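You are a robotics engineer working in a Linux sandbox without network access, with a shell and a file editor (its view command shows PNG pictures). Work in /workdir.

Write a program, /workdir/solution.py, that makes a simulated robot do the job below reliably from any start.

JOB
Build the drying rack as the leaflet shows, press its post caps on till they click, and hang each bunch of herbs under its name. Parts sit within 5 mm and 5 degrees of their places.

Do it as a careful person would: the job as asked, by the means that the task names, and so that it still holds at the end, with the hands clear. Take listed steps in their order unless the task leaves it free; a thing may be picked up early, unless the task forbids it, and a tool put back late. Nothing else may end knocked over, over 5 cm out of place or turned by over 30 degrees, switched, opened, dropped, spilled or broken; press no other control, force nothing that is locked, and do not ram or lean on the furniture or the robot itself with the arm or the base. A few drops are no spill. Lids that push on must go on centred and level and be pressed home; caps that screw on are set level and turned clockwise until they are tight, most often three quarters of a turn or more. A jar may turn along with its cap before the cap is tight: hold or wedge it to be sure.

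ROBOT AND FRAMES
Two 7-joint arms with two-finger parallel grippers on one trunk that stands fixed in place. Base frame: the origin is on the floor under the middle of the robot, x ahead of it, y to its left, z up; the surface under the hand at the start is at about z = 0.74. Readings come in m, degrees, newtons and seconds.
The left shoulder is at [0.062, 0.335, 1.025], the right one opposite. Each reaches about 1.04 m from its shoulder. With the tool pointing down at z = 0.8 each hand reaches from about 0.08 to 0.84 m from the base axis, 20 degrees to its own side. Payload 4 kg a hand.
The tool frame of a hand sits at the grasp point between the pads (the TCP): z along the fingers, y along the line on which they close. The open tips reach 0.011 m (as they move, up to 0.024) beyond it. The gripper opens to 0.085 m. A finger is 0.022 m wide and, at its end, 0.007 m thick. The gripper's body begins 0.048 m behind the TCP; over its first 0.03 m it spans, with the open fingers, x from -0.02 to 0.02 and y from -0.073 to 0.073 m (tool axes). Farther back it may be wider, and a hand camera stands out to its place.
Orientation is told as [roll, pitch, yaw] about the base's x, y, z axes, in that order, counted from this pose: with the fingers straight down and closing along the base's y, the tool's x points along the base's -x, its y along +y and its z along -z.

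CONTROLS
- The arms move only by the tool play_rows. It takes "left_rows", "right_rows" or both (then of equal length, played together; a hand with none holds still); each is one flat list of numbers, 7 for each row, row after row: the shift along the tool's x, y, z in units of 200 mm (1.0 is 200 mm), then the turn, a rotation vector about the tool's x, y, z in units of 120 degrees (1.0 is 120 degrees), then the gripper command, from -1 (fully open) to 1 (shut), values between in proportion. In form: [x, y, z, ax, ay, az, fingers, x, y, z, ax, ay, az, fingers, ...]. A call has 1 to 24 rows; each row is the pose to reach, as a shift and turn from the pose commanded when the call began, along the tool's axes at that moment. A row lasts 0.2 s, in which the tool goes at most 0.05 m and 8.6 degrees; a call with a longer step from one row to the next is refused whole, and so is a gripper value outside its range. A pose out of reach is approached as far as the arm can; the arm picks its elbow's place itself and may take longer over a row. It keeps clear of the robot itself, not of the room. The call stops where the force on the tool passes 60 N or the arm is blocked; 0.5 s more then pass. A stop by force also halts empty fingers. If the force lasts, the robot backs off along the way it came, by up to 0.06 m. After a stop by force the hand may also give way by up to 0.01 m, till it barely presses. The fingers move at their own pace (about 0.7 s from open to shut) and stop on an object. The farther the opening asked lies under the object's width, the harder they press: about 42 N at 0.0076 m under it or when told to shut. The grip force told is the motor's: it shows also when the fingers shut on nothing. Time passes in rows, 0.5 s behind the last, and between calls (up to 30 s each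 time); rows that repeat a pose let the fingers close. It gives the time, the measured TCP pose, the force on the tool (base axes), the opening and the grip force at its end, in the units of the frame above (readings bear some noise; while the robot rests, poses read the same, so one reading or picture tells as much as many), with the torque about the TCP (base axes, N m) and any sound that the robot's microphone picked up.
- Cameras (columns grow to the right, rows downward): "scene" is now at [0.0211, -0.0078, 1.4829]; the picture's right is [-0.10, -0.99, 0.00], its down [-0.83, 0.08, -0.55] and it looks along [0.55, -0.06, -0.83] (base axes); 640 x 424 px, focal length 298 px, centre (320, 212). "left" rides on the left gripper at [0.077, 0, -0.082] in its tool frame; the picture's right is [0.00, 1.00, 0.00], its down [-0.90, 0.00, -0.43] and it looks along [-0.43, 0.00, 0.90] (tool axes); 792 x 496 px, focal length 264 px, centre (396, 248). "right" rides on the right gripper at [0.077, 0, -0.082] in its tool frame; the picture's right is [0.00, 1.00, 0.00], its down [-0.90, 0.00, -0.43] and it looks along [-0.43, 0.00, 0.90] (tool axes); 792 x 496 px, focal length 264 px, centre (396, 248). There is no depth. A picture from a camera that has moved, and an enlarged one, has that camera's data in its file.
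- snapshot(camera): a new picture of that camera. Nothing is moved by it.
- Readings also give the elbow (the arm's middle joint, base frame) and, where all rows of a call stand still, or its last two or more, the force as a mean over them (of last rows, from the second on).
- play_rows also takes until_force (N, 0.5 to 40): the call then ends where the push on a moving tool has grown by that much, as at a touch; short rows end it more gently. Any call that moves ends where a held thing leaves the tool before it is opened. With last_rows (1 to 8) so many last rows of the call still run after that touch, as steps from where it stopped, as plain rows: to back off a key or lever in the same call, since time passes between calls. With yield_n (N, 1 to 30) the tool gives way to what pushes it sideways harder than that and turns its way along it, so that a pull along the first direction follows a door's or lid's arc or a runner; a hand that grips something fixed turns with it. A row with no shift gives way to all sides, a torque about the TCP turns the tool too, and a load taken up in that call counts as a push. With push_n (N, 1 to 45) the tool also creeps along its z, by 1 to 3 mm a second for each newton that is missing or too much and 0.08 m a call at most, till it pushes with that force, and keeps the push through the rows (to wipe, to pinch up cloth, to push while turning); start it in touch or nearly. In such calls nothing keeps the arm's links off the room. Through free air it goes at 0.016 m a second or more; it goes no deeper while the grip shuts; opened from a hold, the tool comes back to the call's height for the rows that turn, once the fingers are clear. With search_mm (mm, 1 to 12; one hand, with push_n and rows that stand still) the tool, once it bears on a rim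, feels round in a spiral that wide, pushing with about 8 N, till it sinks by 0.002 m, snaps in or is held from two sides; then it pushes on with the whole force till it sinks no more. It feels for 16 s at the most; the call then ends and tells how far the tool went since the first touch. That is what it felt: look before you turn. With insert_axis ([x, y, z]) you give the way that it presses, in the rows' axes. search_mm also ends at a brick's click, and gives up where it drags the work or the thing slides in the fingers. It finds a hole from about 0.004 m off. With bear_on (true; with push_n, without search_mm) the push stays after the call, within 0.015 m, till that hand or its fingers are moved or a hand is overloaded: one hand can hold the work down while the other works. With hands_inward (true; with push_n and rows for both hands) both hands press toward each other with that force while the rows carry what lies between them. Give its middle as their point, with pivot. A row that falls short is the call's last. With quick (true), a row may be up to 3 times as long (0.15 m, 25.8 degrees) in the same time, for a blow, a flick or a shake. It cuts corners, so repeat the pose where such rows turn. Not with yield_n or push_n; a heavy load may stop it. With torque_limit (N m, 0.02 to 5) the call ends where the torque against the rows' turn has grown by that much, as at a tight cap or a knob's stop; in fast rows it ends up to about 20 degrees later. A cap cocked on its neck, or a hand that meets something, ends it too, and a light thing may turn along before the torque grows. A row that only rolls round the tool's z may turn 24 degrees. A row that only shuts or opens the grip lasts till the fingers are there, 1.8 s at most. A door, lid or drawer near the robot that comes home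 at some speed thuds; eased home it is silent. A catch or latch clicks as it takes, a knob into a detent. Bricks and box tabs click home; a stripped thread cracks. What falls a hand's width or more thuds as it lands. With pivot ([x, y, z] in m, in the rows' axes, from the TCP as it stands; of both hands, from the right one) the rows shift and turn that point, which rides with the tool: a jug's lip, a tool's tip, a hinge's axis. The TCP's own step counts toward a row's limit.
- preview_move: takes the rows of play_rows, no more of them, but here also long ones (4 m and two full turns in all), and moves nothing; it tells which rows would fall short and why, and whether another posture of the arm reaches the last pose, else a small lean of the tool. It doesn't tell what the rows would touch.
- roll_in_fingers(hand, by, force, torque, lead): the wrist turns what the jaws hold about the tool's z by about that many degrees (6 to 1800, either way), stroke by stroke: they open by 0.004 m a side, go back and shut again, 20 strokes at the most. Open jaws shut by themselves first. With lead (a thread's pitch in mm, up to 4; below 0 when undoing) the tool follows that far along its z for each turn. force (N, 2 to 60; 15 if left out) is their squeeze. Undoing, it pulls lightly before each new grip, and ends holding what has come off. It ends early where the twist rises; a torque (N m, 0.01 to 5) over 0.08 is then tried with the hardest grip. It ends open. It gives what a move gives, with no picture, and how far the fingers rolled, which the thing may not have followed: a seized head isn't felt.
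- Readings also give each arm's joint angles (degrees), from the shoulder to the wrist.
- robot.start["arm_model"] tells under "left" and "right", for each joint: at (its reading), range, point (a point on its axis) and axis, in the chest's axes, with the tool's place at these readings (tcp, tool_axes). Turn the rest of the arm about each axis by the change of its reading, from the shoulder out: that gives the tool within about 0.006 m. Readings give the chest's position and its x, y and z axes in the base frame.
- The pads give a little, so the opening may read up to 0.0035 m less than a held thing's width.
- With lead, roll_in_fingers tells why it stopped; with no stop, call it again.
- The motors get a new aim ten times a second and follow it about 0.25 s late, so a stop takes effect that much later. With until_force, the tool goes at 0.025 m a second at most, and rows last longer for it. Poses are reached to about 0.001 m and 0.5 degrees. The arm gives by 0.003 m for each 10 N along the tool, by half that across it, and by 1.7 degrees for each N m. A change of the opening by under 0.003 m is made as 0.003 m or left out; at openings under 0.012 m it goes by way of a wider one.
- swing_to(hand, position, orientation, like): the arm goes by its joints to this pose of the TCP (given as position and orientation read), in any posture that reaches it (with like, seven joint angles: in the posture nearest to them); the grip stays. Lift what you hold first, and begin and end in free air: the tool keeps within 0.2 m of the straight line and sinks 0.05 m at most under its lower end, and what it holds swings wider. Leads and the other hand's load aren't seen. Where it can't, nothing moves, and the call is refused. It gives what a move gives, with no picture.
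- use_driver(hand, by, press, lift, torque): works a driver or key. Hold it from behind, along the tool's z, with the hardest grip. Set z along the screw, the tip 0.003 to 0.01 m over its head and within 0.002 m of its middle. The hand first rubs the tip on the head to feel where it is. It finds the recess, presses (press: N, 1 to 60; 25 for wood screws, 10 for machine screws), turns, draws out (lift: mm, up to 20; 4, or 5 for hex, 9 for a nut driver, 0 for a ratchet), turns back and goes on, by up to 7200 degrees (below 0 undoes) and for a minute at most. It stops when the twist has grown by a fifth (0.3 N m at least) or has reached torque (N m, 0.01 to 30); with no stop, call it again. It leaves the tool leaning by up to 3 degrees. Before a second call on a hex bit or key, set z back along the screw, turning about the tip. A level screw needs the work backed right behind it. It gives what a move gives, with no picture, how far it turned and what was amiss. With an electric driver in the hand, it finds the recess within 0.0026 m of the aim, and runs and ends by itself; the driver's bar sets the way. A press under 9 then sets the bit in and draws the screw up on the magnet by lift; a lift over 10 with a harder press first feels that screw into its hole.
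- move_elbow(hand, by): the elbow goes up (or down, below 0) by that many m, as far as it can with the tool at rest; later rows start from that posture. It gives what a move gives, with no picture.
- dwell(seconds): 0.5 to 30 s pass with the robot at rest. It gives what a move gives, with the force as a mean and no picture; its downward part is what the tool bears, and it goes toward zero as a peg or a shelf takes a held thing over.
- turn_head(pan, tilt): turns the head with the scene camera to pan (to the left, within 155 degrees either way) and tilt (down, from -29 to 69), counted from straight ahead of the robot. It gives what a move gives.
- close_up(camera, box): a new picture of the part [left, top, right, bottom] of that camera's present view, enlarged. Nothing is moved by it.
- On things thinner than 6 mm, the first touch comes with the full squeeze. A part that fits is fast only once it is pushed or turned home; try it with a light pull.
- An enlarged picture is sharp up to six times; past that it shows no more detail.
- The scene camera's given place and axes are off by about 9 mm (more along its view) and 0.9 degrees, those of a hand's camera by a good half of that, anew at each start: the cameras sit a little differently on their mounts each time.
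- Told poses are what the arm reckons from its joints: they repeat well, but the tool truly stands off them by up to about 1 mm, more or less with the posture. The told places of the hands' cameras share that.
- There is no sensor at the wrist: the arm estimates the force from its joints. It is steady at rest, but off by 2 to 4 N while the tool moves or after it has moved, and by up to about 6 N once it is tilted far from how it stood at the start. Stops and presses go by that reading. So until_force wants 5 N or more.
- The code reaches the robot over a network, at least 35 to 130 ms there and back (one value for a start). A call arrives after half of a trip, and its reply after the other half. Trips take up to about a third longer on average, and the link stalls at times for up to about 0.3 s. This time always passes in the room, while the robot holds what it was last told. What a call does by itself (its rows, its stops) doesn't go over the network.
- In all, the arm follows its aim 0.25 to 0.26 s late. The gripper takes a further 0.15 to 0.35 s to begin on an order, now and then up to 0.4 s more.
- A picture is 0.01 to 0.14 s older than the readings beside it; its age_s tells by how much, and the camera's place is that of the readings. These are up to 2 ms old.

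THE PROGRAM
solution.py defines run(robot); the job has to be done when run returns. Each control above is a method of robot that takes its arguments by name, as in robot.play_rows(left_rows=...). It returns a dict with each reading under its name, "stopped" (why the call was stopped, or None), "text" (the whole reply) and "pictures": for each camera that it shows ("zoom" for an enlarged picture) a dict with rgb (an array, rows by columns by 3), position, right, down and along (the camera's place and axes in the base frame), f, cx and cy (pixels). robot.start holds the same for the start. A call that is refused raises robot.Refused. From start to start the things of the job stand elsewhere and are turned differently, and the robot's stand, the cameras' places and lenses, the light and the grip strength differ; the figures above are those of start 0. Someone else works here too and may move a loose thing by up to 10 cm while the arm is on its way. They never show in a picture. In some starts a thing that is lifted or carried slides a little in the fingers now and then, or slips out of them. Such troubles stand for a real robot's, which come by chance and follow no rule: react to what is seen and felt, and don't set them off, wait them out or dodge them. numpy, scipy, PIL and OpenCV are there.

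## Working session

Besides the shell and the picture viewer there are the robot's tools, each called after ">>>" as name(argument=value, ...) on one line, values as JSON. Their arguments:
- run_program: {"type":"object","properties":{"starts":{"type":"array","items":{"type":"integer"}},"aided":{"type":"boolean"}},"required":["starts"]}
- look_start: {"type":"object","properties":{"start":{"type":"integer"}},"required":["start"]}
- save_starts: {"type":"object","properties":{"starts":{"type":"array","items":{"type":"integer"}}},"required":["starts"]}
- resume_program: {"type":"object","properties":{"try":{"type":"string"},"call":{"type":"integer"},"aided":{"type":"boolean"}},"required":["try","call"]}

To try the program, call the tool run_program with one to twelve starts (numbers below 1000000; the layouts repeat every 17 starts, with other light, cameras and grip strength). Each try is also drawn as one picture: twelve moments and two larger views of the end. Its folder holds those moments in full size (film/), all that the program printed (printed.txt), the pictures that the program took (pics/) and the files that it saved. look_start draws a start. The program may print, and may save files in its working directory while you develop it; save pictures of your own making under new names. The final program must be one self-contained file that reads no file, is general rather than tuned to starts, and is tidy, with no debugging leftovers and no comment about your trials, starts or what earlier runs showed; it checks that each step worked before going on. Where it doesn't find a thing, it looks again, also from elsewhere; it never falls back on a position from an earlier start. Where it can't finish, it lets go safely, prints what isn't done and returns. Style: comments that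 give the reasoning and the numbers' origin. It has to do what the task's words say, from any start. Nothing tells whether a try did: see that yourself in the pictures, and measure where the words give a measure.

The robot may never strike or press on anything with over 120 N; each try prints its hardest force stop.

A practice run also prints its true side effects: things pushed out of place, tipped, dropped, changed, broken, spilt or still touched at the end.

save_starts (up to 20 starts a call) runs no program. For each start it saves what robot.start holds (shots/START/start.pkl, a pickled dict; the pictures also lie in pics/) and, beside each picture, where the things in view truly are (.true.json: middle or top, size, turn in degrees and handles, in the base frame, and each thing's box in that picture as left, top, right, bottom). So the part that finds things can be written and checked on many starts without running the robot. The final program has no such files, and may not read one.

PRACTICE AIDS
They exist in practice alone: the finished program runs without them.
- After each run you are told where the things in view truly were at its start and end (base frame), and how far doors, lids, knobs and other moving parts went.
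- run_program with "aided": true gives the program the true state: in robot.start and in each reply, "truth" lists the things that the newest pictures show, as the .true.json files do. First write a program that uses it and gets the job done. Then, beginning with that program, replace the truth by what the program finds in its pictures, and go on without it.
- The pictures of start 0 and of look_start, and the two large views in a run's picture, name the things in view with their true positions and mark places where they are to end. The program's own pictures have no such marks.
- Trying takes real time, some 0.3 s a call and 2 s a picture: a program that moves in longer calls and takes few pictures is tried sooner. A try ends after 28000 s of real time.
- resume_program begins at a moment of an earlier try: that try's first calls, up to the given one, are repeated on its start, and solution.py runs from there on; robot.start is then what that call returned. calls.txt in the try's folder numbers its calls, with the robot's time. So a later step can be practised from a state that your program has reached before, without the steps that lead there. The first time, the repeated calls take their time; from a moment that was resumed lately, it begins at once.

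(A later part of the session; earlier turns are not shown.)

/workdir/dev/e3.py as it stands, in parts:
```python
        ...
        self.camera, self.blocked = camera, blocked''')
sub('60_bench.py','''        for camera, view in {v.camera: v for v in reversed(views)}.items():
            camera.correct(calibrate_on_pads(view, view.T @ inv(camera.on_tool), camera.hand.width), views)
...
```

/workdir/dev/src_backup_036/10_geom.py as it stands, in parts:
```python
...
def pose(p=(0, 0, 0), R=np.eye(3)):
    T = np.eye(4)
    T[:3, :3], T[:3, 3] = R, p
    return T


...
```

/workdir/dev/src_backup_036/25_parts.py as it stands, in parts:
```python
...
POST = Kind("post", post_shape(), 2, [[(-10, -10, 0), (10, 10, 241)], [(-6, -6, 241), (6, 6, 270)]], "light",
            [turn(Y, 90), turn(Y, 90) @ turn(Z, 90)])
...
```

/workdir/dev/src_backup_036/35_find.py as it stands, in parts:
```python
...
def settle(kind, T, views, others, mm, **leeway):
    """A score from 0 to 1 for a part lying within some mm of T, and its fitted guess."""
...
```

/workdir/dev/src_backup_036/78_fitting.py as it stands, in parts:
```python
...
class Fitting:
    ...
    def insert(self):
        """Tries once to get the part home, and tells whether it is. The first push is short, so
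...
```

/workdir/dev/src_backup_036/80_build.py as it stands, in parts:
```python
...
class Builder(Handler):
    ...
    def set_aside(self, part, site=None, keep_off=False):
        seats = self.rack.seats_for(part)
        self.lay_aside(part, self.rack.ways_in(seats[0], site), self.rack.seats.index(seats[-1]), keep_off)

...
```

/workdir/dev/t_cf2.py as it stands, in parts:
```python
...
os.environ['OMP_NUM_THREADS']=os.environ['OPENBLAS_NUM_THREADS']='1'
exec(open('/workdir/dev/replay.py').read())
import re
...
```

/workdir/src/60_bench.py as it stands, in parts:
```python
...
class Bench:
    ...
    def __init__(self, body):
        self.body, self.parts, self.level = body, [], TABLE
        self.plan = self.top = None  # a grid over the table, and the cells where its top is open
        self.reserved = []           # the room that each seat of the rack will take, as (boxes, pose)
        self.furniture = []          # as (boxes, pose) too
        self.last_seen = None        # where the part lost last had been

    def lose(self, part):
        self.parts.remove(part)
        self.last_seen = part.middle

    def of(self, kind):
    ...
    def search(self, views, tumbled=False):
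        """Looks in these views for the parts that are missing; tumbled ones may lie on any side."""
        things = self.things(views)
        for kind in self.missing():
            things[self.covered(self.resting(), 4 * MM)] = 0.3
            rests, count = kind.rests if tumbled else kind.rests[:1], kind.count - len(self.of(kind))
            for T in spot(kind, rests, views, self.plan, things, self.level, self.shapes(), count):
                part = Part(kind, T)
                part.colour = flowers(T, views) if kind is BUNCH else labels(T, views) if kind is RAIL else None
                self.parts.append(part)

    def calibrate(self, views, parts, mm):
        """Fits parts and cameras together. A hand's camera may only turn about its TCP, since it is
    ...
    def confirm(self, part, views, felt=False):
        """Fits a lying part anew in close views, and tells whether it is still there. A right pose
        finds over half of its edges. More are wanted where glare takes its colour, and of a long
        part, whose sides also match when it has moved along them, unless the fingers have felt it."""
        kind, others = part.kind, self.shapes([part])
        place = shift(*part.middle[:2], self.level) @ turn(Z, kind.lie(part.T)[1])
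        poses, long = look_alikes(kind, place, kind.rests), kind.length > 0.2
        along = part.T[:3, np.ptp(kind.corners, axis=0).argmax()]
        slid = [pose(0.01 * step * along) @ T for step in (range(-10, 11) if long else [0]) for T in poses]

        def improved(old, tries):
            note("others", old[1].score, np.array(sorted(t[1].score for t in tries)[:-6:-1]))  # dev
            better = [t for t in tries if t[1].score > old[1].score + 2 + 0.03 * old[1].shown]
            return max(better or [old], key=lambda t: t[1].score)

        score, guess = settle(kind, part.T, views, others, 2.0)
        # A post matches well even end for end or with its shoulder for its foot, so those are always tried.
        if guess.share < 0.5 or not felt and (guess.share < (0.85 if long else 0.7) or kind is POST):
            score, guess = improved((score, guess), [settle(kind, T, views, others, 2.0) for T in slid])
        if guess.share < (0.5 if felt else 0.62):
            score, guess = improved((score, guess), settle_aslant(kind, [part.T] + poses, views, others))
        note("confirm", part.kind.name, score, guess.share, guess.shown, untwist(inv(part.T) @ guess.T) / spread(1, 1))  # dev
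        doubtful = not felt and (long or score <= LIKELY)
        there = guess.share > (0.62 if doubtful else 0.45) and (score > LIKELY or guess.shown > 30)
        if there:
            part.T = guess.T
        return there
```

```bash
cd /workdir; cat src/70_handling.py
```

```text
# ---------------------------------------------------------------- looking about, taking and laying down

class Grasp:
    """A hand's way to take a part: grip is the part's pose in the tool frame, and opening how
    wide the fingers come down."""

    def __init__(self, hand, grip, width, opening, cost):
        self.hand, self.grip, self.width, self.opening, self.cost = hand, grip, width, opening, cost

    def approach(self, T):
        tool = T @ inv(self.grip)
        return [tool @ shift(z=-0.08), tool]


class Handler:
    """Moves the hands about the table, and loose parts with them."""

    def __init__(self, robot):
        self.body = Body(robot)
        self.hands, self.bench, self.surveyed = self.body.hands, Bench(self.body), False

    def free_hands(self):
        return [hand for hand in self.hands if not hand.load]

    def park(self, hand, poses=()):
        """Takes a hand back beside its shoulder, or further out if the other is to pass near by."""
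        T = hand.parks[any(np.linalg.norm((U - hand.parks[0])[:2, 3]) < 0.35 for U in poses)]
        if apart(hand.tool, T)[0] > 0.02:
            hand.travel([T], self.bench.obstacles(arm=hand.other))

    def travel(self, hand, poses):
        """Takes a hand to the first of some poses, with the other one out of its way."""
        try:
            self.park(hand.other, poses)
        except NoWay:
            self.park(hand)
            self.park(hand.other, poses)
        hand.travel(poses, self.bench.obstacles(arm=hand.other))

    # ---- looking

    def viewpoints(self, hand, target, directions, distance, obstacles):
        """The best few poses from which a hand's camera looks at target along one of these
        directions, as (cost, hand, pose). Each direction comes with a cost of its own."""
        options = []
        for direction, cost in sorted(directions, key=lambda d: d[1]):
            if options and min(o[0] for o in options) < cost + 1.5:
                break
            right = unit(np.cross(direction, Z + 0.01 * X))
            eye = pose(target - distance * direction, np.array([right, np.cross(direction, right), direction]).T)
            for roll in (0, 90, 180, 270):
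                # The target goes 10 degrees above the picture's middle, clear of the fingers.
                tool = eye @ turn(Z, roll) @ turn(X, -10) @ inv(hand.camera.on_tool)
                if obstacles.gap(placed(hand.bulk(OPEN), tool))[0] > 0.025:
                    options.append((cost + hand.ease([tool], obstacles), hand, tool))
        return [option for option in options if np.isfinite(option[0])]

    def point_camera(self, viewpoints, alone=False):
        """Goes to the best viewpoint that a way leads to. Returns the camera, or None."""
        for _, hand, tool in sorted(viewpoints, key=lambda option: option[0])[:4]:
            try:
                if alone:
                    self.travel(hand, [tool])
                else:
                    hand.travel([tool], self.bench.obstacles(arm=hand.other))
            except NoWay:
                continue
            if not hand.load and hand.width < OPEN - 0.005:
                hand.fingers(OPEN)
            return hand.camera
        return None

    def visit(self, target, directions, distance):
        """Brings a hand's camera, a free one's if there is one, to look at target along one of these
        directions, the earlier the better. Returns the camera, or None if no hand can."""
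        ranked = [(direction, 0.4 * rank) for rank, direction in enumerate(unit(directions))]
        options = [option for hand in self.free_hands() or self.hands
                   for option in self.viewpoints(hand, target, ranked, distance, self.bench.obstacles())]
        return self.point_camera(options, alone=True)

    def overlook(self, point, distance=0.33):
        """A view from above of the table about a point, or None."""
        target, out = np.r_[point[:2], self.bench.level], unit(np.r_[point[:2], 0])
        camera = self.visit(target, [lean * out - Z for lean in (0, 0.3, 0.6, 1.0)], distance)
        return camera and camera.look()

    def survey(self):
        """Finds the table and the kit. Each hand looks twice, turned half round in between, which
        shows up how its camera sits on it."""
        bench = self.bench
        bench.parts.clear()
        self.body.call("turn_head", pan=0, tilt=50)
        lo, hi = bench.sketch(self.body.scene.look())
        views, turned = [], turn(Z, 180) @ DOWN @ turn(Y, 25)
        for ahead, aside, up, attitude in ((0.09, 0.28, 0.33, DOWN), (0.2, 0.25, 0.32, turned)):
            for hand in self.hands[::-1]:
                place = shift(lo[0] + ahead, (lo[1] + hi[1]) / 2 + aside * hand.side, TABLE + up)
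                hand.travel([place @ attitude], bench.obstacles(arm=hand.other))
                views.append(hand.camera.look())
        bench.take_stock(views)
        self.recover(views)
        bench.furnish(views)
        self.surveyed = True

    def recover(self, views=()):
        """Looks for the parts that are missing, first where one was last and then all over the table."""
        bench = self.bench
        cells = bench.plan.point(np.argwhere(bench.top))
        lo, hi = cells.min(0), cells.max(0)
        points = [lo + (hi - lo) * (u, v, 0) for u in (0.2, 0.6) for v in (0.15, 0.5, 0.85)]
        if bench.last_seen is not None:
            points = [bench.last_seen] + sorted(points, key=lambda p: np.linalg.norm(p - bench.last_seen))
        views = list(views)
        for point in points:
            if not bench.missing():
                return
            view = self.overlook(point)
            if view:
                views.append(view)
                bench.search(views[-3:], tumbled=True)
        if bench.missing():
            raise Trouble("not found: " + ", ".join(kind.name for kind in bench.missing()))

    # ---- taking

    def grasps(self, part, T, hands, onward=([],), building=False, slide=(), among=None, enough=4):
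        """The best few ways to take a part that lies at T and to carry on with it: straight on
        through the poses slide, or after a free move through any one of the lists in onward.
        among are the obstacles about it, if other than the present ones."""
        obstacles, options = among or self.bench.obstacles([part]), []
        beyond = self.bench.obstacles([part] + [p for p in self.bench.parts if p.seat and part.kind is BASE])
        for grip, width, cost in HOLDS[part.kind].grips(T, self.bench.level, building):
            for slack in (6 * MM, 3 * MM):
                grasp = Grasp(None, grip, width, width + 2 * slack, 0)
                gap = obstacles.gap(placed(hand_balls(grasp.opening), straight(grasp.approach(T), 0.01))).min()
                if gap > 3 * MM:
                    break
            if gap < 1 * MM:
                continue
            cost += 2 * max(0, 1 - gap / (8 * MM)) + (slack < 6 * MM) / 2
            before = grasp.approach(T) + [U @ inv(grip) for U in slide]
            for chain in onward:
                tools = [U @ inv(grip) for U in chain]
                loaded = tools or before[2:]
                if not loaded or beyond.gap(placed(hand_balls(width + 6 * MM), straight(loaded, 0.01))).min() > 1 * MM:
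                    stretches = [hand.chain.stretch(before + tools) for hand in hands]
                    options += [(cost + 20 * max(0, stretch - 0.85), hand, grasp, before, tools, cost)
                                for hand, stretch in zip(hands, stretches) if stretch < 0.99]
        found, takes, failed = [], {}, part.tried if T is part.T else []
        for _, hand, grasp, before, tools, cost in sorted(options, key=lambda option: option[0]):
            if (hand, grasp) not in takes:
                takes[hand, grasp] = hand.ways(before, obstacles)
            first, strain = takes[hand, grasp]
            if len(first):
                second, more = hand.ways(tools, beyond) if tools else (first, strain)
                taking = strain + np.linalg.norm(first - hand.q, axis=1) / 300
                total = taking[:, None] + more + cdist(first, second) / 150
                if total.size:
                    # What has failed on this part before is tried last.
                    cost += sum(1.5 + 2 * (stride(grip, grasp.grip, 0.01, 5) < 1) for by, grip in failed if by is hand)
                    cost += 2 * building * part.balked.count(hand)
                    found.append(Grasp(hand, grasp.grip, grasp.width, grasp.opening, cost + total.min()))
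            if len(found) >= enough * (1 + 2 * len(failed + part.balked)):
                break
        return sorted(found, key=lambda grasp: grasp.cost)

    def within_reach(self, part, without=(), also=()):
        """Whether a hand can take a part, without some others and with also some (boxes, pose) about it."""
        among = self.bench.obstacles([part, *without], also=also)
        return bool(self.grasps(part, part.T, self.hands, among=among, enough=1))

    def hemmed_in(self, mover, T):
        """The parts that can be taken now, but no longer once mover lies at T."""
        return [p for p in self.bench.near(mover.kind, T, 0.04) if p is not mover
                and not self.within_reach(p, [mover], [(mover.kind.bulk, T)]) and self.within_reach(p)]

    def check(self, hand, part, felt=False):
        """Makes sure from a close picture that a part lies where it should. So close, no more than
        one end of a post shows, so a post that has shifted has to be found anew as a whole."""
        corners, was = apply(part.T, part.kind.corners), part.middle
        there = self.bench.confirm(part, [hand.camera.look(np.vstack([corners - 0.015, corners + 0.015]))], felt)
        if not there or part.kind is POST and np.linalg.norm(part.middle - was) > 0.012:
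            self.bench.lose(part)
            raise Trouble(f"the {part.kind.name} is not where it lay")

    def take(self, part, grasp, then=None):
        """Shuts the fingers on a part, with a look before and after. then are the tool's poses
        that are to follow; by default the part is lifted."""
        hand, name = grasp.hand, part.kind.name
        part.tried.append((hand, grasp.grip))
        approach = grasp.approach(part.T)
        self.travel(hand, approach + (then or [shift(z=0.05) @ approach[-1]]))
        hand.fingers(grasp.opening)
        self.check(hand, part)
        if stride(part.T @ inv(grasp.grip), approach[-1], 0.015, 15) > 1:
            part.tried.pop()
            raise Trouble(f"the {name} does not lie as it seemed to")
        # The grip that was planned, but level and at the right height for the part as it now lies.
        grips = [grip for grip, _, _ in HOLDS[part.kind].grips(part.T, self.bench.level)]
        tool = part.T @ inv(min(grips, key=lambda grip: stride(grip, grasp.grip, 0.01, 10)))
        try:
            hand.follow([tool @ shift(z=-0.045), tool @ shift(z=-0.035)], 0.02)
            if hand.feel(tool[:3, 3] - hand.tool[:3, 3], 9, 3.5 * MM):
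                raise Trouble(f"the fingers met something on their way to the {name}")
            hand.hone(tool, tolerance=0.6 * MM)
            hand.fingers(grasp.width - 8 * MM)  # that far under its width gives the full squeeze
            note("took", name, hand.width / MM, float(hand.read("finger_force")), hand.read("wrist_force"))  # dev
            if not -5 * MM < hand.width - grasp.width < 3 * MM:
                raise Trouble(f"the fingers missed the {name}")
            self.check(hand, part, felt=True)
        except Trouble:
            hand.fingers(max(grasp.opening, hand.width + 6 * MM) if hand.opening < grasp.opening else grasp.opening)
            hand.go(tool @ shift(z=-0.08))
            if part in self.bench.parts:
                self.check(hand, part)
            raise
        hand.load, hand.grip, hand.gripped = part, inv(hand.tool) @ part.T, hand.width
        if then is None:
            hand.go(shift(z=0.05) @ hand.tool, 0.015)

    def bring_tips(self, part, courses, margin):
        """Takes the hand best placed for it, with its fingers shut, to the start of one of these
        courses that touch a part and keep a margin from all else. Returns the hand and the course."""
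        obstacles = self.bench.obstacles([part])
        clear = [course for course in courses if obstacles.gap(placed(hand_balls(0), straight(course))).min() > margin]
        options = [(hand.ease(course, obstacles), hand, course) for hand in self.free_hands() for course in clear]
        for _, hand, course in sorted((o for o in options if np.isfinite(o[0])), key=lambda o: o[0])[:4]:
            note("tips", hand.name, _, course[0][:3, 2])  # dev
            with suppress(NoWay):
                hand.fingers(0)
                self.travel(hand, course)
                return hand, course
        raise NoWay(f"no hand can get at the {part.kind.name}")

    def drag(self, part):
        """Draws a part that leaves the fingers no room into the open, with the shut tips bearing
        lightly on it. The pads cling to it better than it does to the table."""
        bench, options = self.bench, []
        point, closing, _ = HOLDS[part.kind].places[0]
        taken = ~bench.top | bench.covered(bench.resting([part]), 0)
        yaws = range(0, 360, 180 if closing is None else 30)  # a round part would roll unless drawn along its axis
        for distance, yaw in itertools.product((0.025, 0.04, 0.06), yaws):
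            move = turn(Z, heading(part.T[:, 2]) + yaw)[:3, 0] * distance
            overlaps = [np.sum(taken & bench.plan.outline(part.kind, pose(share * move) @ part.T))
                        for share in np.linspace(0, 1, 6)]
            if max(overlaps) == overlaps[0]:
                grasps = self.grasps(part, pose(move) @ part.T, self.hands, enough=1)
                options += [(grasp.cost + 10 * distance, move) for grasp in grasps]
        # The point by which a part is held lies half way up it. Leaning tips touch with their edge.
        x, y, z = apply(part.T, np.array(point) * MM)
        top = shift(x, y, 2 * z - bench.level) @ turn(Z, heading(part.T[:, 2]))
        touches = [top @ turn(Z, yaw) @ DOWN @ turn(Y, lean) @ shift(edge, 0, -tip_reach(0))
                   for yaw in range(0, 360, 90) for lean, edge in ((0, 0), (25, 0.011), (-25, -0.011))]
        moves = [move for _, move in sorted(options, key=lambda option: option[0])[:1]]
        hand, (_, touch, end) = self.bring_tips(part, [[shift(z=0.05) @ T, T, pose(move) @ T]
                                                       for move in moves for T in touches], 1 * MM)
        note("drag", part.kind.name, part.middle, moves)  # dev
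        hand.go(shift(z=0.012) @ touch)
        if hand.feel(-0.025 * Z, 6):
            hand.play(straight([hand.tool, end @ inv(touch) @ hand.tool], 3 * MM), push_n=6, until_force=20)
            note("dragged", hand.read("wrist_force"), (hand.tool - touch)[:3, 3] / MM)  # dev
        hand.go(shift(z=0.05) @ hand.tool)
        bench.lose(part)
        self.recover()

    # ---- laying down

    def free_places(self, part, keep_off):
        """Poses in which a part can lie well clear of the others and of the cells keep_off,
        as it lies now or in its usual rest, those nearest to the robot's easy reach first."""
        bench, kind = self.bench, part.kind
        taken = ~bench.top | bench.covered(bench.resting([part]), 0) | keep_off
        room = (distance_transform_edt(~taken) * bench.plan.cell).astype(np.float32)
        own, own_yaw = kind.lie(part.T)
        places, rests = [], [rest for rest in kind.rests if rest is own or rest is kind.rests[0]]
        for rest, yaw in itertools.product(rests, range(0, 360, 30)):
            T = turn(Z, own_yaw + yaw) @ rest
            least = cv2.erode(room, centred(kind, bench.plan.cell).outline(kind, T).astype(np.uint8))[::6, ::6]
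            for index in np.argwhere(least > 12 * MM):
                p, cramped = bench.plan.point(6 * index, bench.level), max(0, 0.03 - least[tuple(index)])
                cost = np.linalg.norm((p - part.middle) * (1, 1, 0)) + abs(p[0] - 0.5) + 10 * cramped
                places.append((cost, pose(p) @ T))
        return [T for _, T in sorted(places, key=lambda place: place[0])]

    def put_down(self, hand, T):
        part = hand.load
        tool = T @ inv(hand.grip)
        self.travel(hand, [shift(z=0.05) @ tool, tool])
        if not hand.feel(-0.035 * Z, 9, 3.5 * MM):  # it may have slid lower in the fingers
            hand.feel(-0.0155 * Z, 6)
        hand.let_go()
        part.T, part.tried, part.fittings = T, [], 0
        self.check(hand, part)

    def lay_aside(self, part, onward=([],), later=0, keep_off=False):
        """Moves a part to a free place from which it can be built in by way of onward (or just
        be taken again, if that has no poses) once that many of the rack's seats are filled.
        If a neighbour leaves the fingers no room, that one is moved instead, or else it is dragged."""
        bench = self.bench
        holder = next((hand for hand in self.hands if hand.load is part), None)
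        if not holder and not self.within_reach(part):
            for other in bench.near(part.kind, part.T, 0.06):
                if other is not part and self.within_reach(part, [other]) and self.within_reach(other):
                    return self.lay_aside(other, keep_off=keep_off | bench.covered([part], 0.04))
            return self.drag(part)
        obstacles, among = bench.obstacles(), bench.obstacles([part], also=bench.reserved[:later])
        tried, best = [], (np.inf, None, None)
        for T in self.free_places(part, keep_off):
            if any(stride(T, U, 0.06, 20) < 1 for U in tried):
                continue
            tried.append(T)
            down, grasp = [shift(z=0.05) @ T, T], None
            if holder:
                tools = [U @ inv(holder.grip) for U in down]
                clear = obstacles.gap(placed(hand_balls(holder.width + 0.01), tools)).min() > 4 * MM
                cost = holder.ease(tools, obstacles) if clear else np.inf
            else:
                grasp = next(iter(self.grasps(part, part.T, self.free_hands(), [down], enough=2)), None)
                cost = grasp.cost if grasp else np.inf
            if cost < best[0]:
                again = self.grasps(part, T, self.hands, onward, any(onward), among=among, enough=2)
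                if again and cost + again[0].cost < best[0] and not self.hemmed_in(part, T):
                    best = cost + again[0].cost, T, grasp
            # Moves that cost about 2 each are easy ones; the longer the search, the less choosy.
            if best[0] < 4.5 + len(tried) / 15 or len(tried) > 200:
                break
        cost, T, grasp = best
        if T is None:
            raise NoWay(f"there is no place to lay the {part.kind.name} aside")
        note("aside", part.kind.name, len(tried), cost, apply(T, part.kind.middle))  # dev
        if grasp:
            self.take(part, grasp)
        self.put_down(holder or grasp.hand, T)
```

```bash
cd /workdir; cat src/80_build.py
```

```text
# ---------------------------------------------------------------- building

class Builder(Handler):
    """Does the leaflet's steps."""

    def __init__(self, robot):
        super().__init__(robot)
        self.rack = Rack(self.bench)
        self.sited = False
        self.roomy = None  # the rack's pose at which every loose part was last known to stay in reach

    def set_aside(self, part, site=None, keep_off=False):
        seats = self.rack.seats_for(part)
        self.lay_aside(part, self.rack.ways_in(seats[0], site), self.rack.seats.index(seats[-1]), keep_off)

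    def free_both(self):
        for hand in self.hands:
            if hand.load:
                self.set_aside(hand.load)

    # ---- the base

    def find_front(self):
        """Looks for the pale lettering on the long side of the base that faces the robot more."""
        base = self.rack.base
        if base.T[:3, 1] @ base.middle < 0:
            base.T = base.T @ turn(Z, 180)
        for _ in range(2):
            directions = [base.T[:3, 1] - steep * Z for steep in (1, 1.7, 2.5)]
            camera = self.visit(apply(base.T, (0, -0.055, 0.009)), directions, 0.2)
            if camera:
                x, z = np.meshgrid(np.arange(-45, 45, 0.5), np.arange(4, 15, 0.5))
                points = apply(base.T, np.column_stack([x.ravel(), np.full(x.size, -55), z.ravel()]) * MM)
                light = colours([camera.look(points)], points, self.bench.shapes([base]))[:, 0]
                if np.isfinite(light).mean() > 0.4:
                    contrast = np.ptp(np.nanpercentile(light, (30, 95)))
                    note("lettering", contrast)  # dev
                    base.T, base.checked = base.T @ turn(Z, 0 if contrast > 0.4 else 180), True
                    return
            base.T = base.T @ turn(Z, 180)
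        raise Trouble("neither long side of the base can be seen")

    def place_base(self):
        """Slides the base to where both arms can build on it, with its front to the robot. Once
        it has been there, it is left unless it is 7 mm further off than that."""
        shoulders = [hand.chain.shoulder for hand in self.hands]
        for _ in range(12):
            base = self.rack.base
            if not base.checked:
                self.find_front()
            if unfitness(*base.T[:2, 3], heading(base.T[:, 0]), shoulders, -0.007 * self.sited) == 0:
                self.sited = True
                return self.rack.stands_at(base.T)
            path = slide_path(self.bench, base, shoulders)
            swept = np.any([self.bench.plan.outline(BASE, T, 2 * MM) for T in straight(path, 0.01, 3)], axis=0)
            held = [hand.load for hand in self.hands if hand.load]
            crossed = [p for p in self.bench.loose() if (self.bench.covered([p], 0) & swept).any()]
            in_way = [p for p in held if p.kind is not RAIL] + crossed or self.hemmed_in(base, path[-1])
            note("path", len(path), path[-1][:2, 3], heading(path[-1][:, 0]), [p.kind.name for p in in_way])  # dev
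            if in_way or not self.slide(base, path):
                if not in_way + held:
                    raise NoWay("no hand can slide the base")
                part = min(in_way + held, key=lambda p: p.kind is RAIL)
                self.clear_away(part, path[-1], binary_dilation(swept, iterations=3))
        raise NoWay("the base does not get to its place")

    def clear_away(self, part, site, swept):
        """Takes a part out of the base's way. The long rail seldom has a place to go before the
        posts are off the table, so one hand keeps it till then."""
        self.rack.reserve(site)
        if part.kind is RAIL and len(self.free_hands()) == 2:
            for hand in self.hands:
                for grasp in self.grasps(part, part.T, [hand])[:1]:
                    return self.take(part, grasp)
        with suppress(NoWay):  # failing that, it will have to be moved once more
            return self.set_aside(part, site, swept)
        self.lay_aside(part, keep_off=swept)

    def slide(self, base, path):
        """Draws the base along as much of the path as one grip allows, since it is too heavy to be
        lifted by one end. Tells whether a free hand could."""
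        for share in (1, 0.7, 0.45, 0.25):
            stretch = [shift(z=1 * MM) @ T for T in path[:max(2, round(share * len(path)))]]
            grasps = self.grasps(base, base.T, self.free_hands(), slide=stretch)
            if grasps:
                break
        else:
            return False
        hand, planned = grasps[0].hand, base.T
        self.take(base, grasps[0], [T @ inv(grasps[0].grip) for T in stretch])
        try:
            if apart(planned, base.T)[0] < 5 * MM:
                hand.follow([T @ inv(hand.grip) for T in stretch + [shift(z=-1 * MM) @ stretch[-1]]], 0.008, 2.0)
        finally:
            hand.let_go()
            self.rack.stands_at(base.T)
        base.tried.clear()
        self.find_rack()
        return True

    def find_rack(self):
        """Looks at the rack from before and above."""
        target = apply(self.rack.T, (0, 0, 0.08 if self.rack.built() else 0))
        out = unit(target * (1, 1, 0))
        for slopes_down in ((1.0, 1.7, 0.6), (3.0, 0.4)):
            camera = self.visit(target, [out - steep * Z for steep in slopes_down], 0.33)
            T = camera and self.rack.find(camera.look())
            if T is not None:
                return self.rack.stands_at(T)
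        if not self.rack.built():
            self.bench.lose(self.rack.base)
        raise Trouble("the rack can't be found")

    def make_room(self):
        """Moves the parts that no hand could get at once the rack stands beside them."""
        if self.roomy is not None and stride(self.roomy, self.rack.T, 0.012, 4) < 1:
            return
        roomy = self.rack.T
        for part in self.bench.loose():
            earlier = self.rack.seats.index(self.rack.seats_for(part)[-1])
            if not self.within_reach(part, also=self.bench.reserved[:earlier]):
                try:
                    self.set_aside(part)
                except NoWay:  # there may be a way once a hand is free or other parts are gone
                    roomy = None
        self.roomy = roomy

    # ---- building a part in

    def watch(self, fitting):
        """Brings the other hand's camera to a side view of the joint, if that hand is free and
        can get there. A held part slips in the plane of the pads, which is best seen face on;
        30 degrees off that, the holes show too."""
        hand, seat = fitting.hand, fitting.seat
        steps = hand.chain.trace(hand.q, straight(fitting.course() + [fitting.tool(0) @ shift(z=-0.07)]))[0][:, 0]
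        obstacles = self.bench.obstacles(balls=hand.balls(steps[::2]).reshape(-1, 4))
        joints = apply(self.rack.T, seat.joints - 5 * MM * seat.way)
        holder = placed(hand_balls(hand.width), fitting.tool(seat.depth))[0]
        options = []
        for azimuth, steep in itertools.product(range(0, 360, 15), (0.2, 0.5, 0.9)):
            direction = unit(turn(Z, azimuth)[:3, 0] - steep * Z)
            eye = joints.mean(0) - 0.27 * direction
            covered = behind(holder, joints, eye).any() or any(
                hidden(shape.boxes, apply(inv(T), joints), apply(inv(T), eye)).any()
                for shape, T in self.bench.shapes())
            if not covered and direction @ fitting.way > 0.1:
                off = np.degrees(np.arccos(abs(direction @ hand.tool[:3, 1])))
                edge_on = max(0, 0.5 - direction @ fitting.way) * (seat.kind is BUNCH)  # its loop has to show open
                options.append((direction, ((off - 30) / 20) ** 2 + (edge_on / 0.2) ** 2))
        if not hand.other.load and options:
            fitting.watcher = self.point_camera(self.viewpoints(hand.other, joints.mean(0), options, 0.27, obstacles))
        note("watch", len(options), fitting.watcher and (inv(self.rack.T) @ fitting.watcher.place())[:3, 2])  # dev

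    def build_in(self, fitting):
        hand, seat = fitting.hand, fitting.seat
        self.travel(hand, fitting.course())
        self.watch(fitting)
        T = fitting.watcher and self.rack.find(fitting.watcher.look())
        if T is not None and stride(self.rack.T, T, 0.008, 3) > 1:
            self.rack.stands_at(T)
            raise Trouble("the rack has been moved")
        try:
            fitting.complete()
        except Trouble:
            if hand.load and not hand.emptied:
                raise
            hand.load = None  # it may have slipped into its seat
        if not fitting.holds() and not self.sits(fitting.part, seat):
            self.bench.lose(fitting.part)
            raise Trouble(f"{seat.name} did not stay in its place")
        fitting.part.seat = seat
        self.rack.stands_at(self.rack.T)

    def sits(self, part, seat):
        """Whether a close look of its own shows a part in a seat. It is tried from both sides of
        the front, and the rack is found anew in between."""
        for side in (-1, 1):
            part.T = self.rack.T @ seat.T
            corners = apply(part.T, seat.kind.corners)
            directions = [self.rack.T[:3, :3] @ (aside * side, 1, -steep)
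                          for steep in (0.4, 0.8) for aside in (0.4, 0.15)]
            camera = self.visit(part.middle, directions, 0.25)
            if camera and self.rack.holds(part, seat, [camera.look(np.vstack([corners - 0.05, corners + 0.05]))]):
                return True
            with suppress(Trouble):
                self.find_rack()
        return False

    def press_on(self, cap):
        """Presses down a cap that stands on its post. The shut fingers bear flat on it, with their
        tips or their side, so that the rack isn't pushed sideways. Push fits take up to 30 N."""
        dome = pose(apply(self.rack.T @ cap.seat.T, CAP_HEIGHT * MM * Z))
        touches = DOWN @ shift(z=-tip_reach(0)), turn(Y, -89) @ shift(0.011, 0, 0.012 - tip_reach(0))
        courses = [[shift(z=up) @ dome @ turn(Z, yaw) @ touch for up in (0.04, -0.005)]
                   for yaw in range(0, 360, 30) for touch in touches]
        hand, course = self.bring_tips(cap, courses, 8 * MM)
        hand.hone(shift(z=0.012) @ course[-1], tolerance=1 * MM)
        cap.clicked = hand.press(-Z, 35)
        hand.go(course[0])
        if not cap.clicked:
            self.find_rack()
            if not self.sits(cap, cap.seat):
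                self.bench.lose(cap)
            raise Trouble(f"{cap.seat.name} has not clicked")

    def offer(self, hand, seat):
        """Builds in the part that a hand holds, or else lays it down to be taken anew."""
        part = hand.load
        if hand.other.load:
            with suppress(NoWay):  # its camera is wanted, but it can be done without
                return self.set_aside(hand.other.load)
        fitting = min((Fitting(self.rack, hand, seat, turned) for turned in seat.turns), key=Fitting.ease)
        part.fittings += 1
        if part.fittings <= 2 and np.isfinite(fitting.ease()):
            return self.build_in(fitting)
        part.balked.append(hand)
        self.set_aside(part)

    def fetch(self, seat):
        """Takes the handiest part for a seat, or first lays one where it can be taken the right way."""
        parts = [p for p in self.bench.loose() if seat in self.rack.seats_for(p)]
        options = [(grasp, part) for part in parts
                   for grasp in self.grasps(part, part.T, self.free_hands(), self.rack.ways_in(seat), True)[:1]]
        grasp, part = min(options, key=lambda option: option[0].cost, default=(None, None))
        if grasp and len(part.tried) < 3:
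            note("fill", seat.name, grasp.hand.name, grasp.cost, part.middle)  # dev
            return self.take(part, grasp)
        if len(self.free_hands()) < 2:
            return self.free_both()
        for part in sorted(parts, key=lambda p: len(p.tried)):
            with suppress(NoWay):
                return self.set_aside(part)
        raise NoWay(f"no hand can get at {seat.name}")

    def advance(self):
        """Does whatever comes next, going by how things stand."""
        for hand in self.hands:
            if hand.emptied:
                part, hand.load = hand.load, None
                part.T = hand.tool @ hand.grip
                self.bench.lose(part)
        if not self.surveyed:
            self.survey()
        self.recover()
        if self.rack.astray:
            self.find_rack()
        seat = self.rack.undone()[0]
        if not self.rack.built():
            self.place_base()
        elif len(self.rack.built()) < 5:  # it may have been moved; a screen will cover the grips on it
            with suppress(NoWay):
                self.place_base()
        for hand in self.hands:
            if hand.load and seat in self.rack.seats_for(hand.load):
                return self.offer(hand, seat)
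        if seat.kind is not POST:
            self.free_both()
        for part in self.rack.built():
            if part.seat is seat:
                return self.press_on(part)
        self.make_room()
        self.fetch(seat)

    def inspect(self):
        """Looks the finished rack over from the front. A part that this view leaves in doubt gets
        a closer look, and if it isn't there, its seat is open again."""
        target, back = apply(self.rack.T, (0, 0, 0.16)), self.rack.T[:3, 1]
        camera = self.visit(target, [back - steep * Z for steep in (0.4, 0.7, 0.2)], 0.35)
        corners = apply(self.rack.T, list(itertools.product((-0.17, 0.17), (-0.06, 0.06), (0, 0.3))))
        views = [camera.look(corners)] if camera else []
        T = self.rack.find(views[0]) if views else None
        if T is None:
            self.find_rack()
        else:
            self.rack.stands_at(T)
        for part in self.rack.built():
            if not self.rack.holds(part, part.seat, views) and not self.sits(part, part.seat):
                self.bench.lose(part)
                raise Trouble(f"{part.seat.name} has left its place")

    def work(self):
        """Fills the seats one by one. After a mishap the next step starts from what is then seen."""
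        steps, mishap = Counter(), "the parts can't be taken the right way round"
        while True:
            checkpoint(self)  # dev
            undone = tuple(self.rack.undone())
            steps[undone[:1]] += 1
            if steps[undone[:1]] > 16:  # a seat takes two or three steps if all goes well
                raise Trouble(mishap)
            try:
                if not undone:
                    return self.inspect()
                self.advance()
            except Trouble as trouble:
                note("TROUBLE", trouble)  # dev
                mishap = str(trouble)
                self.rack.astray |= isinstance(trouble, Astray)

    def stand_down(self):
        """Lays down whatever the hands hold, and takes them clear of the rack."""
        for hand in self.hands:
            with suppress(Trouble):
                if hand.load:
                    self.lay_aside(hand.load)
            with suppress(Trouble):
                if hand.load:  # no free place is in reach, so it goes down where it is
                    hand.feel((self.bench.level - hand.tool[2, 3]) * Z, 6, 4 * MM)
                    hand.let_go()
        for hand in self.hands + self.hands[:1]:  # the first may have to wait for the second
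            with suppress(Trouble):
                self.park(hand)


def run(robot):
    builder = Builder(robot)
    try:
        builder.work()
        print("The rack is built and the herbs are hung.")
    except Trouble as trouble:
        undone = ", ".join(seat.name for seat in builder.rack.undone()) or "the last check"
        print(f"Gave up: {trouble}. Not done: {undone}.")
    builder.stand_down()
```

```bash
cd /workdir; cat src/76_rack.py; cat src/78_fitting.py
```

```text
class Rack:
    """The base with what has been built on it."""

    def __init__(self, bench):
        self.bench, self.seats = bench, leaflet()
        self.astray = False  # whether it may have moved since it was last seen

    @property
    def base(self):
        return self.bench.of(BASE)[0]

    @property
    def T(self):
        return self.base.T

    def built(self):
        return [p for p in self.bench.parts if p.seat]

    def open_seats(self):
        return [seat for seat in self.seats if seat not in [p.seat for p in self.bench.parts]]

    def undone(self):
        """The seats that are open, or whose cap has yet to click."""
        done = [p.seat for p in self.built() if p.clicked or p.kind is not CAP]
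        return [seat for seat in self.seats if seat not in done]

    def stands_at(self, T):
        self.base.T, self.astray = T, False
        for part in self.built():
            part.T = T @ part.seat.T
        self.reserve(T)

    def reserve(self, T):
        """Marks the room of a finished rack at T, with some to spare: the keys may push it back."""
        spare = np.array([(-8, -8, -8), (8, 20, 8)]) * MM
        self.bench.reserved = [(seat.kind.bulk + spare, T @ seat.T) for seat in self.seats]

    def ways_in(self, seat, site=None):
        """A part's course for each way round that it fits its seat."""
        site = self.T if site is None else site
        return [[site @ T @ turned for T in seat.course()] for turned in seat.turns]

    def seats_for(self, part):
        """The seats that a loose part may still take."""
        if part.kind is not BUNCH:
            return [seat for seat in self.open_seats() if seat.kind is part.kind]
        # Each label has its herb's colour. Pairing all six at once cancels how much paler the labels are.
        bunches, weights = self.bench.of(BUNCH), (0.7, 1, 2)
        herbs, names = np.array([bunch.colour for bunch in bunches]), self.bench.of(RAIL)[0].colour
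        unlike = cdist(herbs * weights, names * weights, "sqeuclidean")
        return [self.seats[-6:][linear_sum_assignment(unlike)[1][bunches.index(part)]]]

    def shapes_besides(self, kinds=(BASE, POST, SCREEN, RAIL), parts=()):
        """All that may hide these kinds of its parts, and these other parts."""
        return self.bench.shapes([p for p in [self.base] + self.built() if p.kind in kinds] + list(parts))

    def guess(self, T, mm, kinds=(BASE, POST, SCREEN, RAIL), about=None):
        """The guess that it stands level within some mm of T, going by the edges of these kinds
        of parts. With points given in about, it turns about them, and since its joints have play,
        only the edges within 70 mm of them count, unless they all belong to one part."""
        parts = [p for p in [self.base] + self.built() if p.kind in kinds]
        pieces = [(p.kind.shape, p.seat.T if p.seat else np.eye(4)) for p in parts]
        T = pose(T[:3, 3]) @ turn(Z, heading(T[:, 0]))
        sigma = spread((mm, mm, 0.8), (0.15, 0.15, mm / 3))
        if about is None:
            return Guess(Shape.joined(pieces), T, sigma, T)
        near = None if kinds == (RAIL,) else lambda points: cdist(points, about).min(1) < 0.07
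        return Guess(Shape.joined(pieces), T, sigma, T @ pose(about.mean(0)), near)

    def holds(self, part, seat, views, cameras=None):
        """Whether these views show a part in a seat, within the job's 5 mm and 5 degrees. A bunch
        is free to swing and twist on its peg. An empty seat matches up to 0.4 of the edges by chance."""
        home, free = self.T @ seat.T, seat.kind is BUNCH
        guess = Guess(seat.kind.shape, home, spread(2, (4, 4, 10) if free else 1.5), home)
        joint = self.guess(self.T, 1.5, seat.hosts, seat.joints)
        fit([guess, joint], [copy.copy(view) for view in views], self.shapes_besides(seat.hosts, [part]), cameras)
        off, angle = apart(joint.T @ seat.T, guess.T)
        note("holds", seat.name, guess.share, guess.shown, joint.share, untwist(inv(joint.T @ seat.T) @ guess.T) / spread(1, 1))  # dev
        show(views, [guess, joint], self.shapes_besides(seat.hosts, [part]))  # dev
        return guess.share > 0.5 and off < 4.5 * MM and angle < (15 if free else 5)

    def find(self, view):
        """Its pose in a view, or None: first near where it was, then up to 0.12 m from there. The bare
        base matches by up to 0.6 when it has moved along its length, so it has to match better;
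        with screens, many edges lie between like tones and about half are found."""
        others, tries = self.shapes_besides() + self.bench.carried(), []
        sure = np.interp(len(self.built()), (0, 2, 5), (0.72, 0.55, 0.46))
        for reach, yaws, enough in ((0, (0,), sure), (0.02, (-5, 0, 5), sure), (0.12, (-16, -8, 0, 8, 16), 0.46)):
            steps = np.arange(-reach, reach + MM, 0.02)
            for x, y, yaw in itertools.product(steps, steps, yaws):
                tries.append(self.guess(shift(x, y) @ self.T @ turn(Z, yaw), 6.0))
                fit(tries[-1:], [view], others)
            best = self.guess(max(tries, key=lambda guess: guess.score).T, 1.5)
            fit([best], [view], others)
            note("rack", reach, best.share, best.shown, untwist(inv(self.T) @ best.T) / spread(1, 1))  # dev
            show([view], [best], others)  # dev
            if best.share > enough and best.shown > 40:
                return best.T
        return None


# ---------------------------------------------------------------- putting a part into its seat

Match = namedtuple("Match", "part rack eye score")  # guesses that were fitted together
# The pads fix a part's place across them; along them it may have turned and slid.
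SLIPS = ([turn(Y, angle) for angle in (0, 5, -5, 10, -10, 15, -15, 20, -20)]
         + [pose(6 * MM * way) for way in (-X, -Z, X, Z)])


class Fitting:
    """A held part on its way into its seat, turned one of the ways that it fits.

    The rack slides on the table at about 4 N, less than the arm can feel, and a part may turn in
    the fingers. So every step is judged from pictures that show the part and the rack together,
    in which the cameras' errors cancel. watcher is the other hand's camera, looking on from the side."""

    def __init__(self, rack, hand, seat, turned):
        self.rack, self.hand, self.seat, self.turned, self.part = rack, hand, seat, turned, hand.load
        self.tips = apply(inv(seat.before(seat.depth) @ turned), seat.joints)  # where the part meets the rack
        self.watcher, self.drift = None, None  # drift corrects the watcher's place in its present posture
        self.first_grip, self.random = hand.grip, np.random.default_rng(0)

    @property
    def way(self):
        return self.rack.T[:3, :3] @ self.seat.way

    def tool(self, short):
        """The hand's pose with the part that far short of home."""
        return self.rack.T @ self.seat.before(short) @ self.turned @ inv(self.hand.grip)

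    def course(self):
        return [self.rack.T @ T @ self.turned @ inv(self.hand.grip) for T in self.seat.course()]

    def offsets(self, short=0.0):
        """From each tip to where it belongs with the part that far short of home."""
        return apply(self.tool(short) @ self.hand.grip, self.tips) - apply(self.hand.tool @ self.hand.grip, self.tips)

    @property
    def short(self):
        return np.max(self.offsets() @ self.way)

    def clear(self):
        """Whether the hand stays off the rack and the other parts with the grip as it is."""
        balls = placed(hand_balls(self.hand.width + 6 * MM), straight(self.course(), 0.01))
        return self.rack.bench.obstacles().gap(balls).min() > 0

    def ease(self):
        """What it costs the arm to go this way in; infinite if it can't."""
        return self.hand.ease(self.course(), self.rack.bench.obstacles()) if self.clear() else np.inf

    # ---- measuring

    def views(self, T):
        """Both cameras' views of the joints and of the part at T."""
        pads = apply(T @ inv(self.hand.grip), 0.015 * Z)
        centres = np.vstack([apply(self.rack.T, self.seat.joints), apply(T, self.tips), pads])
        points = (centres[:, None] + 0.04 * np.vstack([np.eye(3), -np.eye(3)])).reshape(-1, 3)
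        return [camera.look(points) for camera in (self.hand.camera, self.watcher) if camera]

    def joint(self, T, mm):
        """The guess for the rack. Its parts have play, so only those at the joint count."""
        return self.rack.guess(T, mm, self.seat.hosts, self.seat.joints)

    def eye(self, drift, mm=0.3):
        """The guess for the watcher's drift: within that many mm of this, or of none."""
        return Guess(None, np.eye(4) if drift is None else drift, spread(mm, 0.15 * mm), np.eye(4))

    def measure(self, mm, pushed=0.0):
        """Finds the grip and the rack anew. The rack's place is known to some mm, unless it has
        been pushed along. Edges have false rests, so the fit starts over from whatever may have
        happened, and a new result counts if it is clearly better."""
        hand, others = self.hand, self.rack.shapes_besides(self.seat.hosts)
        joints = self.seat.joints  # dev
        views = self.views(hand.tool @ hand.grip)
        was, pads = hand.tool @ hand.grip, hand.tool @ shift(z=0.015)
        drifting, shifts = (1.0, 20) if self.drift is None else (0.3, 10)
        roll = 4.0 if self.part.kind is BUNCH else 0.7  # its round neck rolls between the pads

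        def fitted(held, rack, eye, slid=0.8, turned=1.0):
            part = Guess(self.part.kind.shape, held, spread((slid, 0.6, slid), (roll, turned, 0.7)), pads)
            fit([part, rack], [copy.copy(view) for view in views], others, {self.watcher: eye})
            return Match(part, rack, eye, part.score + rack.score - np.sum((eye.T[:3, 3] / (3 * MM)) ** 2))

        def better(new, old):
            return new.score > old.score + 1 + 0.1 * abs(old.score)

        best = fitted(was, self.joint(self.rack.T, mm), self.eye(self.drift, drifting))
        for moved in np.arange(0, pushed + 4 * MM, 5 * MM):
            other = fitted(was, self.joint(pose(moved * self.way) @ self.rack.T, 4.0), self.eye(self.drift, drifting))
            best = other if better(other.rack, best.rack) else best
        for _ in range(3):
            for slip in SLIPS:
                slipped = pads @ slip @ inv(pads) @ was
                other = fitted(slipped, self.joint(best.rack.T, mm), self.eye(best.eye.T), 2.0, 2.5)
                best = other if better(other.part, best.part) and other.score > best.score else best
            if not self.watcher or self.short < self.seat.depth + 2 * MM:
                break
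            # The two arms may disagree by some mm. One camera then matches only the part and the
            # other only the rack, till the rack and the watcher are shifted together.
            unshifted = best
            for move in self.random.normal(scale=2.5 * MM, size=(shifts, 3)):
                drift = pose(move @ views[1].T[:3, :3]) @ best.eye.T
                other = fitted(best.part.T, self.joint(pose(move) @ best.rack.T, 1.5), self.eye(drift, 1.0))
                best = other if other.score > best.score + 3 else best
            if best.score < unshifted.score + 8:
                break
            note("shifted", unshifted.score, best.score)  # dev
        part, rack, eye, _ = fitted(best.part.T, self.joint(best.rack.T, 1.0), self.eye(best.eye.T))
        note("measure", len(views), part.share, rack.share, rack.shown, untwist(inv(pads) @ part.T @ inv(was) @ pads) / spread(1, 1),  # dev
             untwist(inv(self.rack.T @ pose(joints.mean(0))) @ rack.T @ pose(joints.mean(0))) / spread(1, 1), untwist(eye.T)[:3] / MM)  # dev
        show(views, [part, rack], others, self.watcher, eye)  # dev
        if part.share < 0.42:
            raise Trouble(f"the {self.part.kind.name} can't be made out in the fingers")
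        hand.grip, self.drift = inv(hand.tool) @ part.T, eye.T
        if rack.share > 0.35:
            self.rack.stands_at(rack.T)
        elif rack.shown > 15 or self.short < self.seat.depth + 0.025:  # further off, the joint may be out of view
            raise Astray("the rack is not where it stood")

    # ---- moving

    def hone(self, short):
        self.hand.hone(self.tool(short), apply(self.hand.grip, self.tips))

    def aim(self):
        """Brings the part to 4 mm before the joint, in line with it."""
        depth = self.seat.depth
        self.measure(2.0)
        for gap in (0.012, 0.004, 0.004):
            if not self.clear() or apart(self.first_grip, self.hand.grip)[1] > 25:
                raise Trouble(f"the {self.part.kind.name} sits too askew in the fingers")
            self.hone(depth + gap)
            self.measure(0.7)
            note("aim", gap / MM, self.offsets(depth + gap).ravel() / MM)  # dev
            if np.linalg.norm(self.offsets(depth + gap), axis=1).max() < 1 * MM:
                break
        self.hone(depth + 0.004)

    def push(self, short):
        """Pushes on till the part is that far short of home. A stop after some progress may be
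        mere friction. The long way down the posts goes faster."""
        for _ in range(5):
            before = self.short
            far = before - short > 0.06
            move = self.offsets(short + 0.01 * far).mean(0) @ self.way * self.way
            stopped = self.hand.feel(move, 7, 5 * MM if far else 1.5 * MM)
            if (not stopped and not far) or before - self.short < 2.5 * MM:
                break
        note("pushed", short / MM, self.short / MM, self.hand.read("wrist_force"))  # dev

    def reach(self, short, slack):
        """Pushes and looks till the part is within slack of that far from home, and tells whether
        it got there. Pushing 2 mm further takes up the play of the posts, where there is a stop to meet."""
        for _ in range(3):
            before = self.short
            self.push(short - 2 * MM * (not self.seat.drop))
            self.measure(0.7, pushed=(before - self.short) * (self.way[2] > -0.5))
            note("reach", short / MM, self.short / MM, self.offsets().ravel() / MM)  # dev
            if self.short < short + slack:
                return True
            if self.short > min(before - 1 * MM, self.seat.depth - 2 * MM):
                break
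        return False

    def insert(self):
        """Tries once to get the part home, and tells whether it is. The first push is short, so
        that a miss shifts the rack by less than a centimetre."""
        self.aim()
        entered = self.reach(self.seat.depth - self.seat.entry, 3 * MM)
        if not entered and self.part.kind is POST:  # its foot has 0.4 mm of room, finer than one camera can tell
            self.hand.grope(self.way)
            self.measure(1.5)
            note("groped", self.short / MM, self.offsets().ravel() / MM)  # dev
            entered = self.short < self.seat.depth - 5 * MM
        return entered and (self.short < self.seat.slack or self.reach(0, self.seat.slack))

    def withdraw(self, move):
        """Draws the part straight back by as much as this move goes back."""
        self.hand.go(pose(min(0, move @ self.way) * self.way) @ self.hand.tool, 0.006)

    def complete(self):
        """Gets the part home and lets it go. After a miss it is drawn back to 15 mm before the joint.
        A hand that gives up goes back as far as it came, since its measures can't be trusted then."""
        hand, start = self.hand, self.hand.tool
        try:
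            for _ in range(4):
                if self.insert():
                    break
                self.withdraw(self.offsets(self.seat.depth + 0.015).mean(0))
            else:
                raise Trouble(f"{self.seat.name} won't go home")
        except Trouble:
            if not hand.emptied:
                self.withdraw((start - hand.tool)[:3, 3])
            raise
        if self.part.kind is BUNCH:
            hand.go(shift(z=-self.seat.drop) @ hand.tool, 0.004)
        hand.let_go()

    def holds(self):
        """Whether the part has stayed in its seat without the hand."""
        views = self.views(self.rack.T @ self.seat.T @ self.turned)
        return self.rack.holds(self.part, self.seat, views, {self.watcher: self.eye(self.drift)})
```

```bash
cd /workdir; cp -r src dev/src_backup_038; python3 - <<'E'
import sys
sys.path.insert(0,'/workdir/dev'); from ed import sub, cut
sub('60_bench.py',"""        self.last_seen = None        # where the part lost last had been

    def lose(self, part):
        self.parts.remove(part)
        self.last_seen = part.middle
""","""        self.lost = None             # the part that was lost last

    def lose(self, part):
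        self.parts.remove(part)
        self.lost = part
""")
sub('60_bench.py',"""                self.parts.append(part)

    def calibrate""","""                part.balked = self.lost.balked if self.lost and self.lost.kind is kind else []
                self.parts.append(part)

    def calibrate""")
sub('70_handling.py',"""        if bench.last_seen is not None:
            points = [bench.last_seen] + sorted(points, key=lambda p: np.linalg.norm(p - bench.last_seen))
""","""        if bench.lost:
            points = sorted(points + [bench.lost.middle], key=lambda p: np.linalg.norm(p - bench.lost.middle))
""")
sub('80_build.py',"""        part.balked.append(hand)
        self.set_aside(part)
""","""        part.balked.append(hand)
        failed = part.fittings > 2
        self.set_aside(part)
        if failed:  # it may have been misread, so it is found anew
            self.bench.lose(part)
""")
sub('60_bench.py',"""        slid = [pose(0.01 * step * along) @ T for step in (range(-10, 11) if long else [0]) for T in poses]
""","""        slides = [pose(0.01 * step * along) for step in (range(-10, 11) if long else [0])]
""")
sub('60_bench.py',"""        # A post matches well even end for end or with its shoulder for its foot, so those are always tried.
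        if guess.share < 0.5 or not felt and (guess.share < (0.85 if long else 0.7) or kind is POST):
            score, guess = improved((score, guess), [settle(kind, T, views, others, 2.0) for T in slid])
""","""        poor = guess.share < (0.5 if felt else 0.85 if long else 0.7)
        if poor or kind is POST:  # a post matches well even end for end or with its shoulder for its foot
            starts = [slide @ T for slide in slides for T in (poses if poor or not felt else [part.T])]
            score, guess = improved((score, guess), [settle(kind, T, views, others, 2.0) for T in starts])
""")
E
python3 dev/build.py dev troubles=12; cat dev/build.py; cat dev/t_cf2.py; grep -n "last_seen" -r src dev/*.py
```

```text
2833 lines
"""build.py clean | dev [stop=N] [resume=runs/X/state_N.pkl] [extra.py]"""
import sys,glob,re,os
src=''.join(open(f).read() for f in sorted(glob.glob('/workdir/src/[0-9]*.py')))
if sys.argv[1]=='clean':
    src=''.join(l for l in src.splitlines(True) if not l.rstrip().endswith('# dev')).rstrip()+'\n'
    assert 'note(' not in src and 'checkpoint' not in src
else:
    cfg={}
    for f in sys.argv[2:]:
        if f.startswith('stop='): cfg['stop']=int(f[5:])
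        elif f.startswith('troubles='): cfg['troubles']=int(f[9:])
        elif f.startswith('hook='): cfg['hook']=os.path.abspath(f[5:])
        elif f.startswith('resume='): cfg['resume']=os.path.abspath(f[7:]); assert os.path.exists(cfg['resume'])
        else: src+='\n\n'+open(f).read()
    src+=f'\n\n_CFG={cfg}\n'+open('/workdir/dev/state.py').read()+open('/workdir/dev/tail.py').read()
compile(src,'solution.py','exec')
open('/workdir/solution.py','w').write(src); print(len(src.splitlines()),'lines')
"""t_cf2.py runs...: replays the close checks before each take, and compares with the notes"""
import os
os.environ['OMP_NUM_THREADS']=os.environ['OPENBLAS_NUM_THREADS']='1'
exec(open('/workdir/dev/replay.py').read())
import re
cv2.setNumThreads(1)
last={}
def note(*a): last[a[0]]=a
def show(*a): pass
for d in sys.argv[1:]:
    start,L=pickle.load(open(d+'/log.pkl','rb')); pics=pictures_of(d)
    notes=[(int(l.split()[0][1:]),l.split()[2:]) for l in open(d+'/notes.txt') if re.match(r'\[\d+ \d+s\] ',l)]
    B=None; state=0
    for n,w in notes:
        if w[0]=='CHECKPOINT': state=n; B=None; felt=False; k=0
        if w[0]=='took': felt=True
        if w[0]=='confirm' and state:
            k+=1
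            if k>2: continue
            if B is None: B=load_state(f'{d}/state_{state}.pkl')
            kind=globals()[w[1].upper()]; b=B.bench
            B.body.reading=[r for _,_,r in L[:n] if 'time' in r][-1]
            for h in B.hands: h.tool=h.read_tool()
            v=view_of(B,pics[n]); v.camera.hand.tool=v.tool; v.blocked=v.camera.blocked()
            tcp=(v.tool@shift(z=0.08*(not felt)))[:3,3]
            ps=[p for p in b.of(kind) if not p.seat and np.linalg.norm((p.middle-tcp)[:2])<max(0.05,kind.length/2)]
            if not ps:
                if kind is not CAP: continue
                ps=[Part(CAP,shift(tcp[0],tcp[1],b.level)@CAP.rests[0])]; b.parts+=ps
            p=min(ps,key=lambda p:np.linalg.norm((p.middle-tcp)[:2])); T0=p.T; last.clear(); t=time.process_time()
            ok=b.confirm(p,[v],felt); c=last['confirm']; ang=apart(T0,p.T)[1]; old=np.array([float(x) for x in re.findall(r'-?\d+\.?\d*',' '.join(w[2:]))])
            oldang=np.linalg.norm(old[6:9])
            flag=(not ok) or ang>8 or oldang>8 or (kind is POST and os.environ.get('P'))
            if flag: print(d[5:],n,kind.name,'felt' if felt else '', ok,round(c[2],2),round(c[3],2),'old',old[1],'ang',round(ang),round(oldang),'tilt',round(np.degrees(np.arccos(p.T[2,2]))),round(heading(p.T[:,2])),last.get('others',(0,0,0))[1:] and np.round(np.r_[last.get('others',(0,0,0))[1:]],0),round(time.process_time()-t,1),flush=True)
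```

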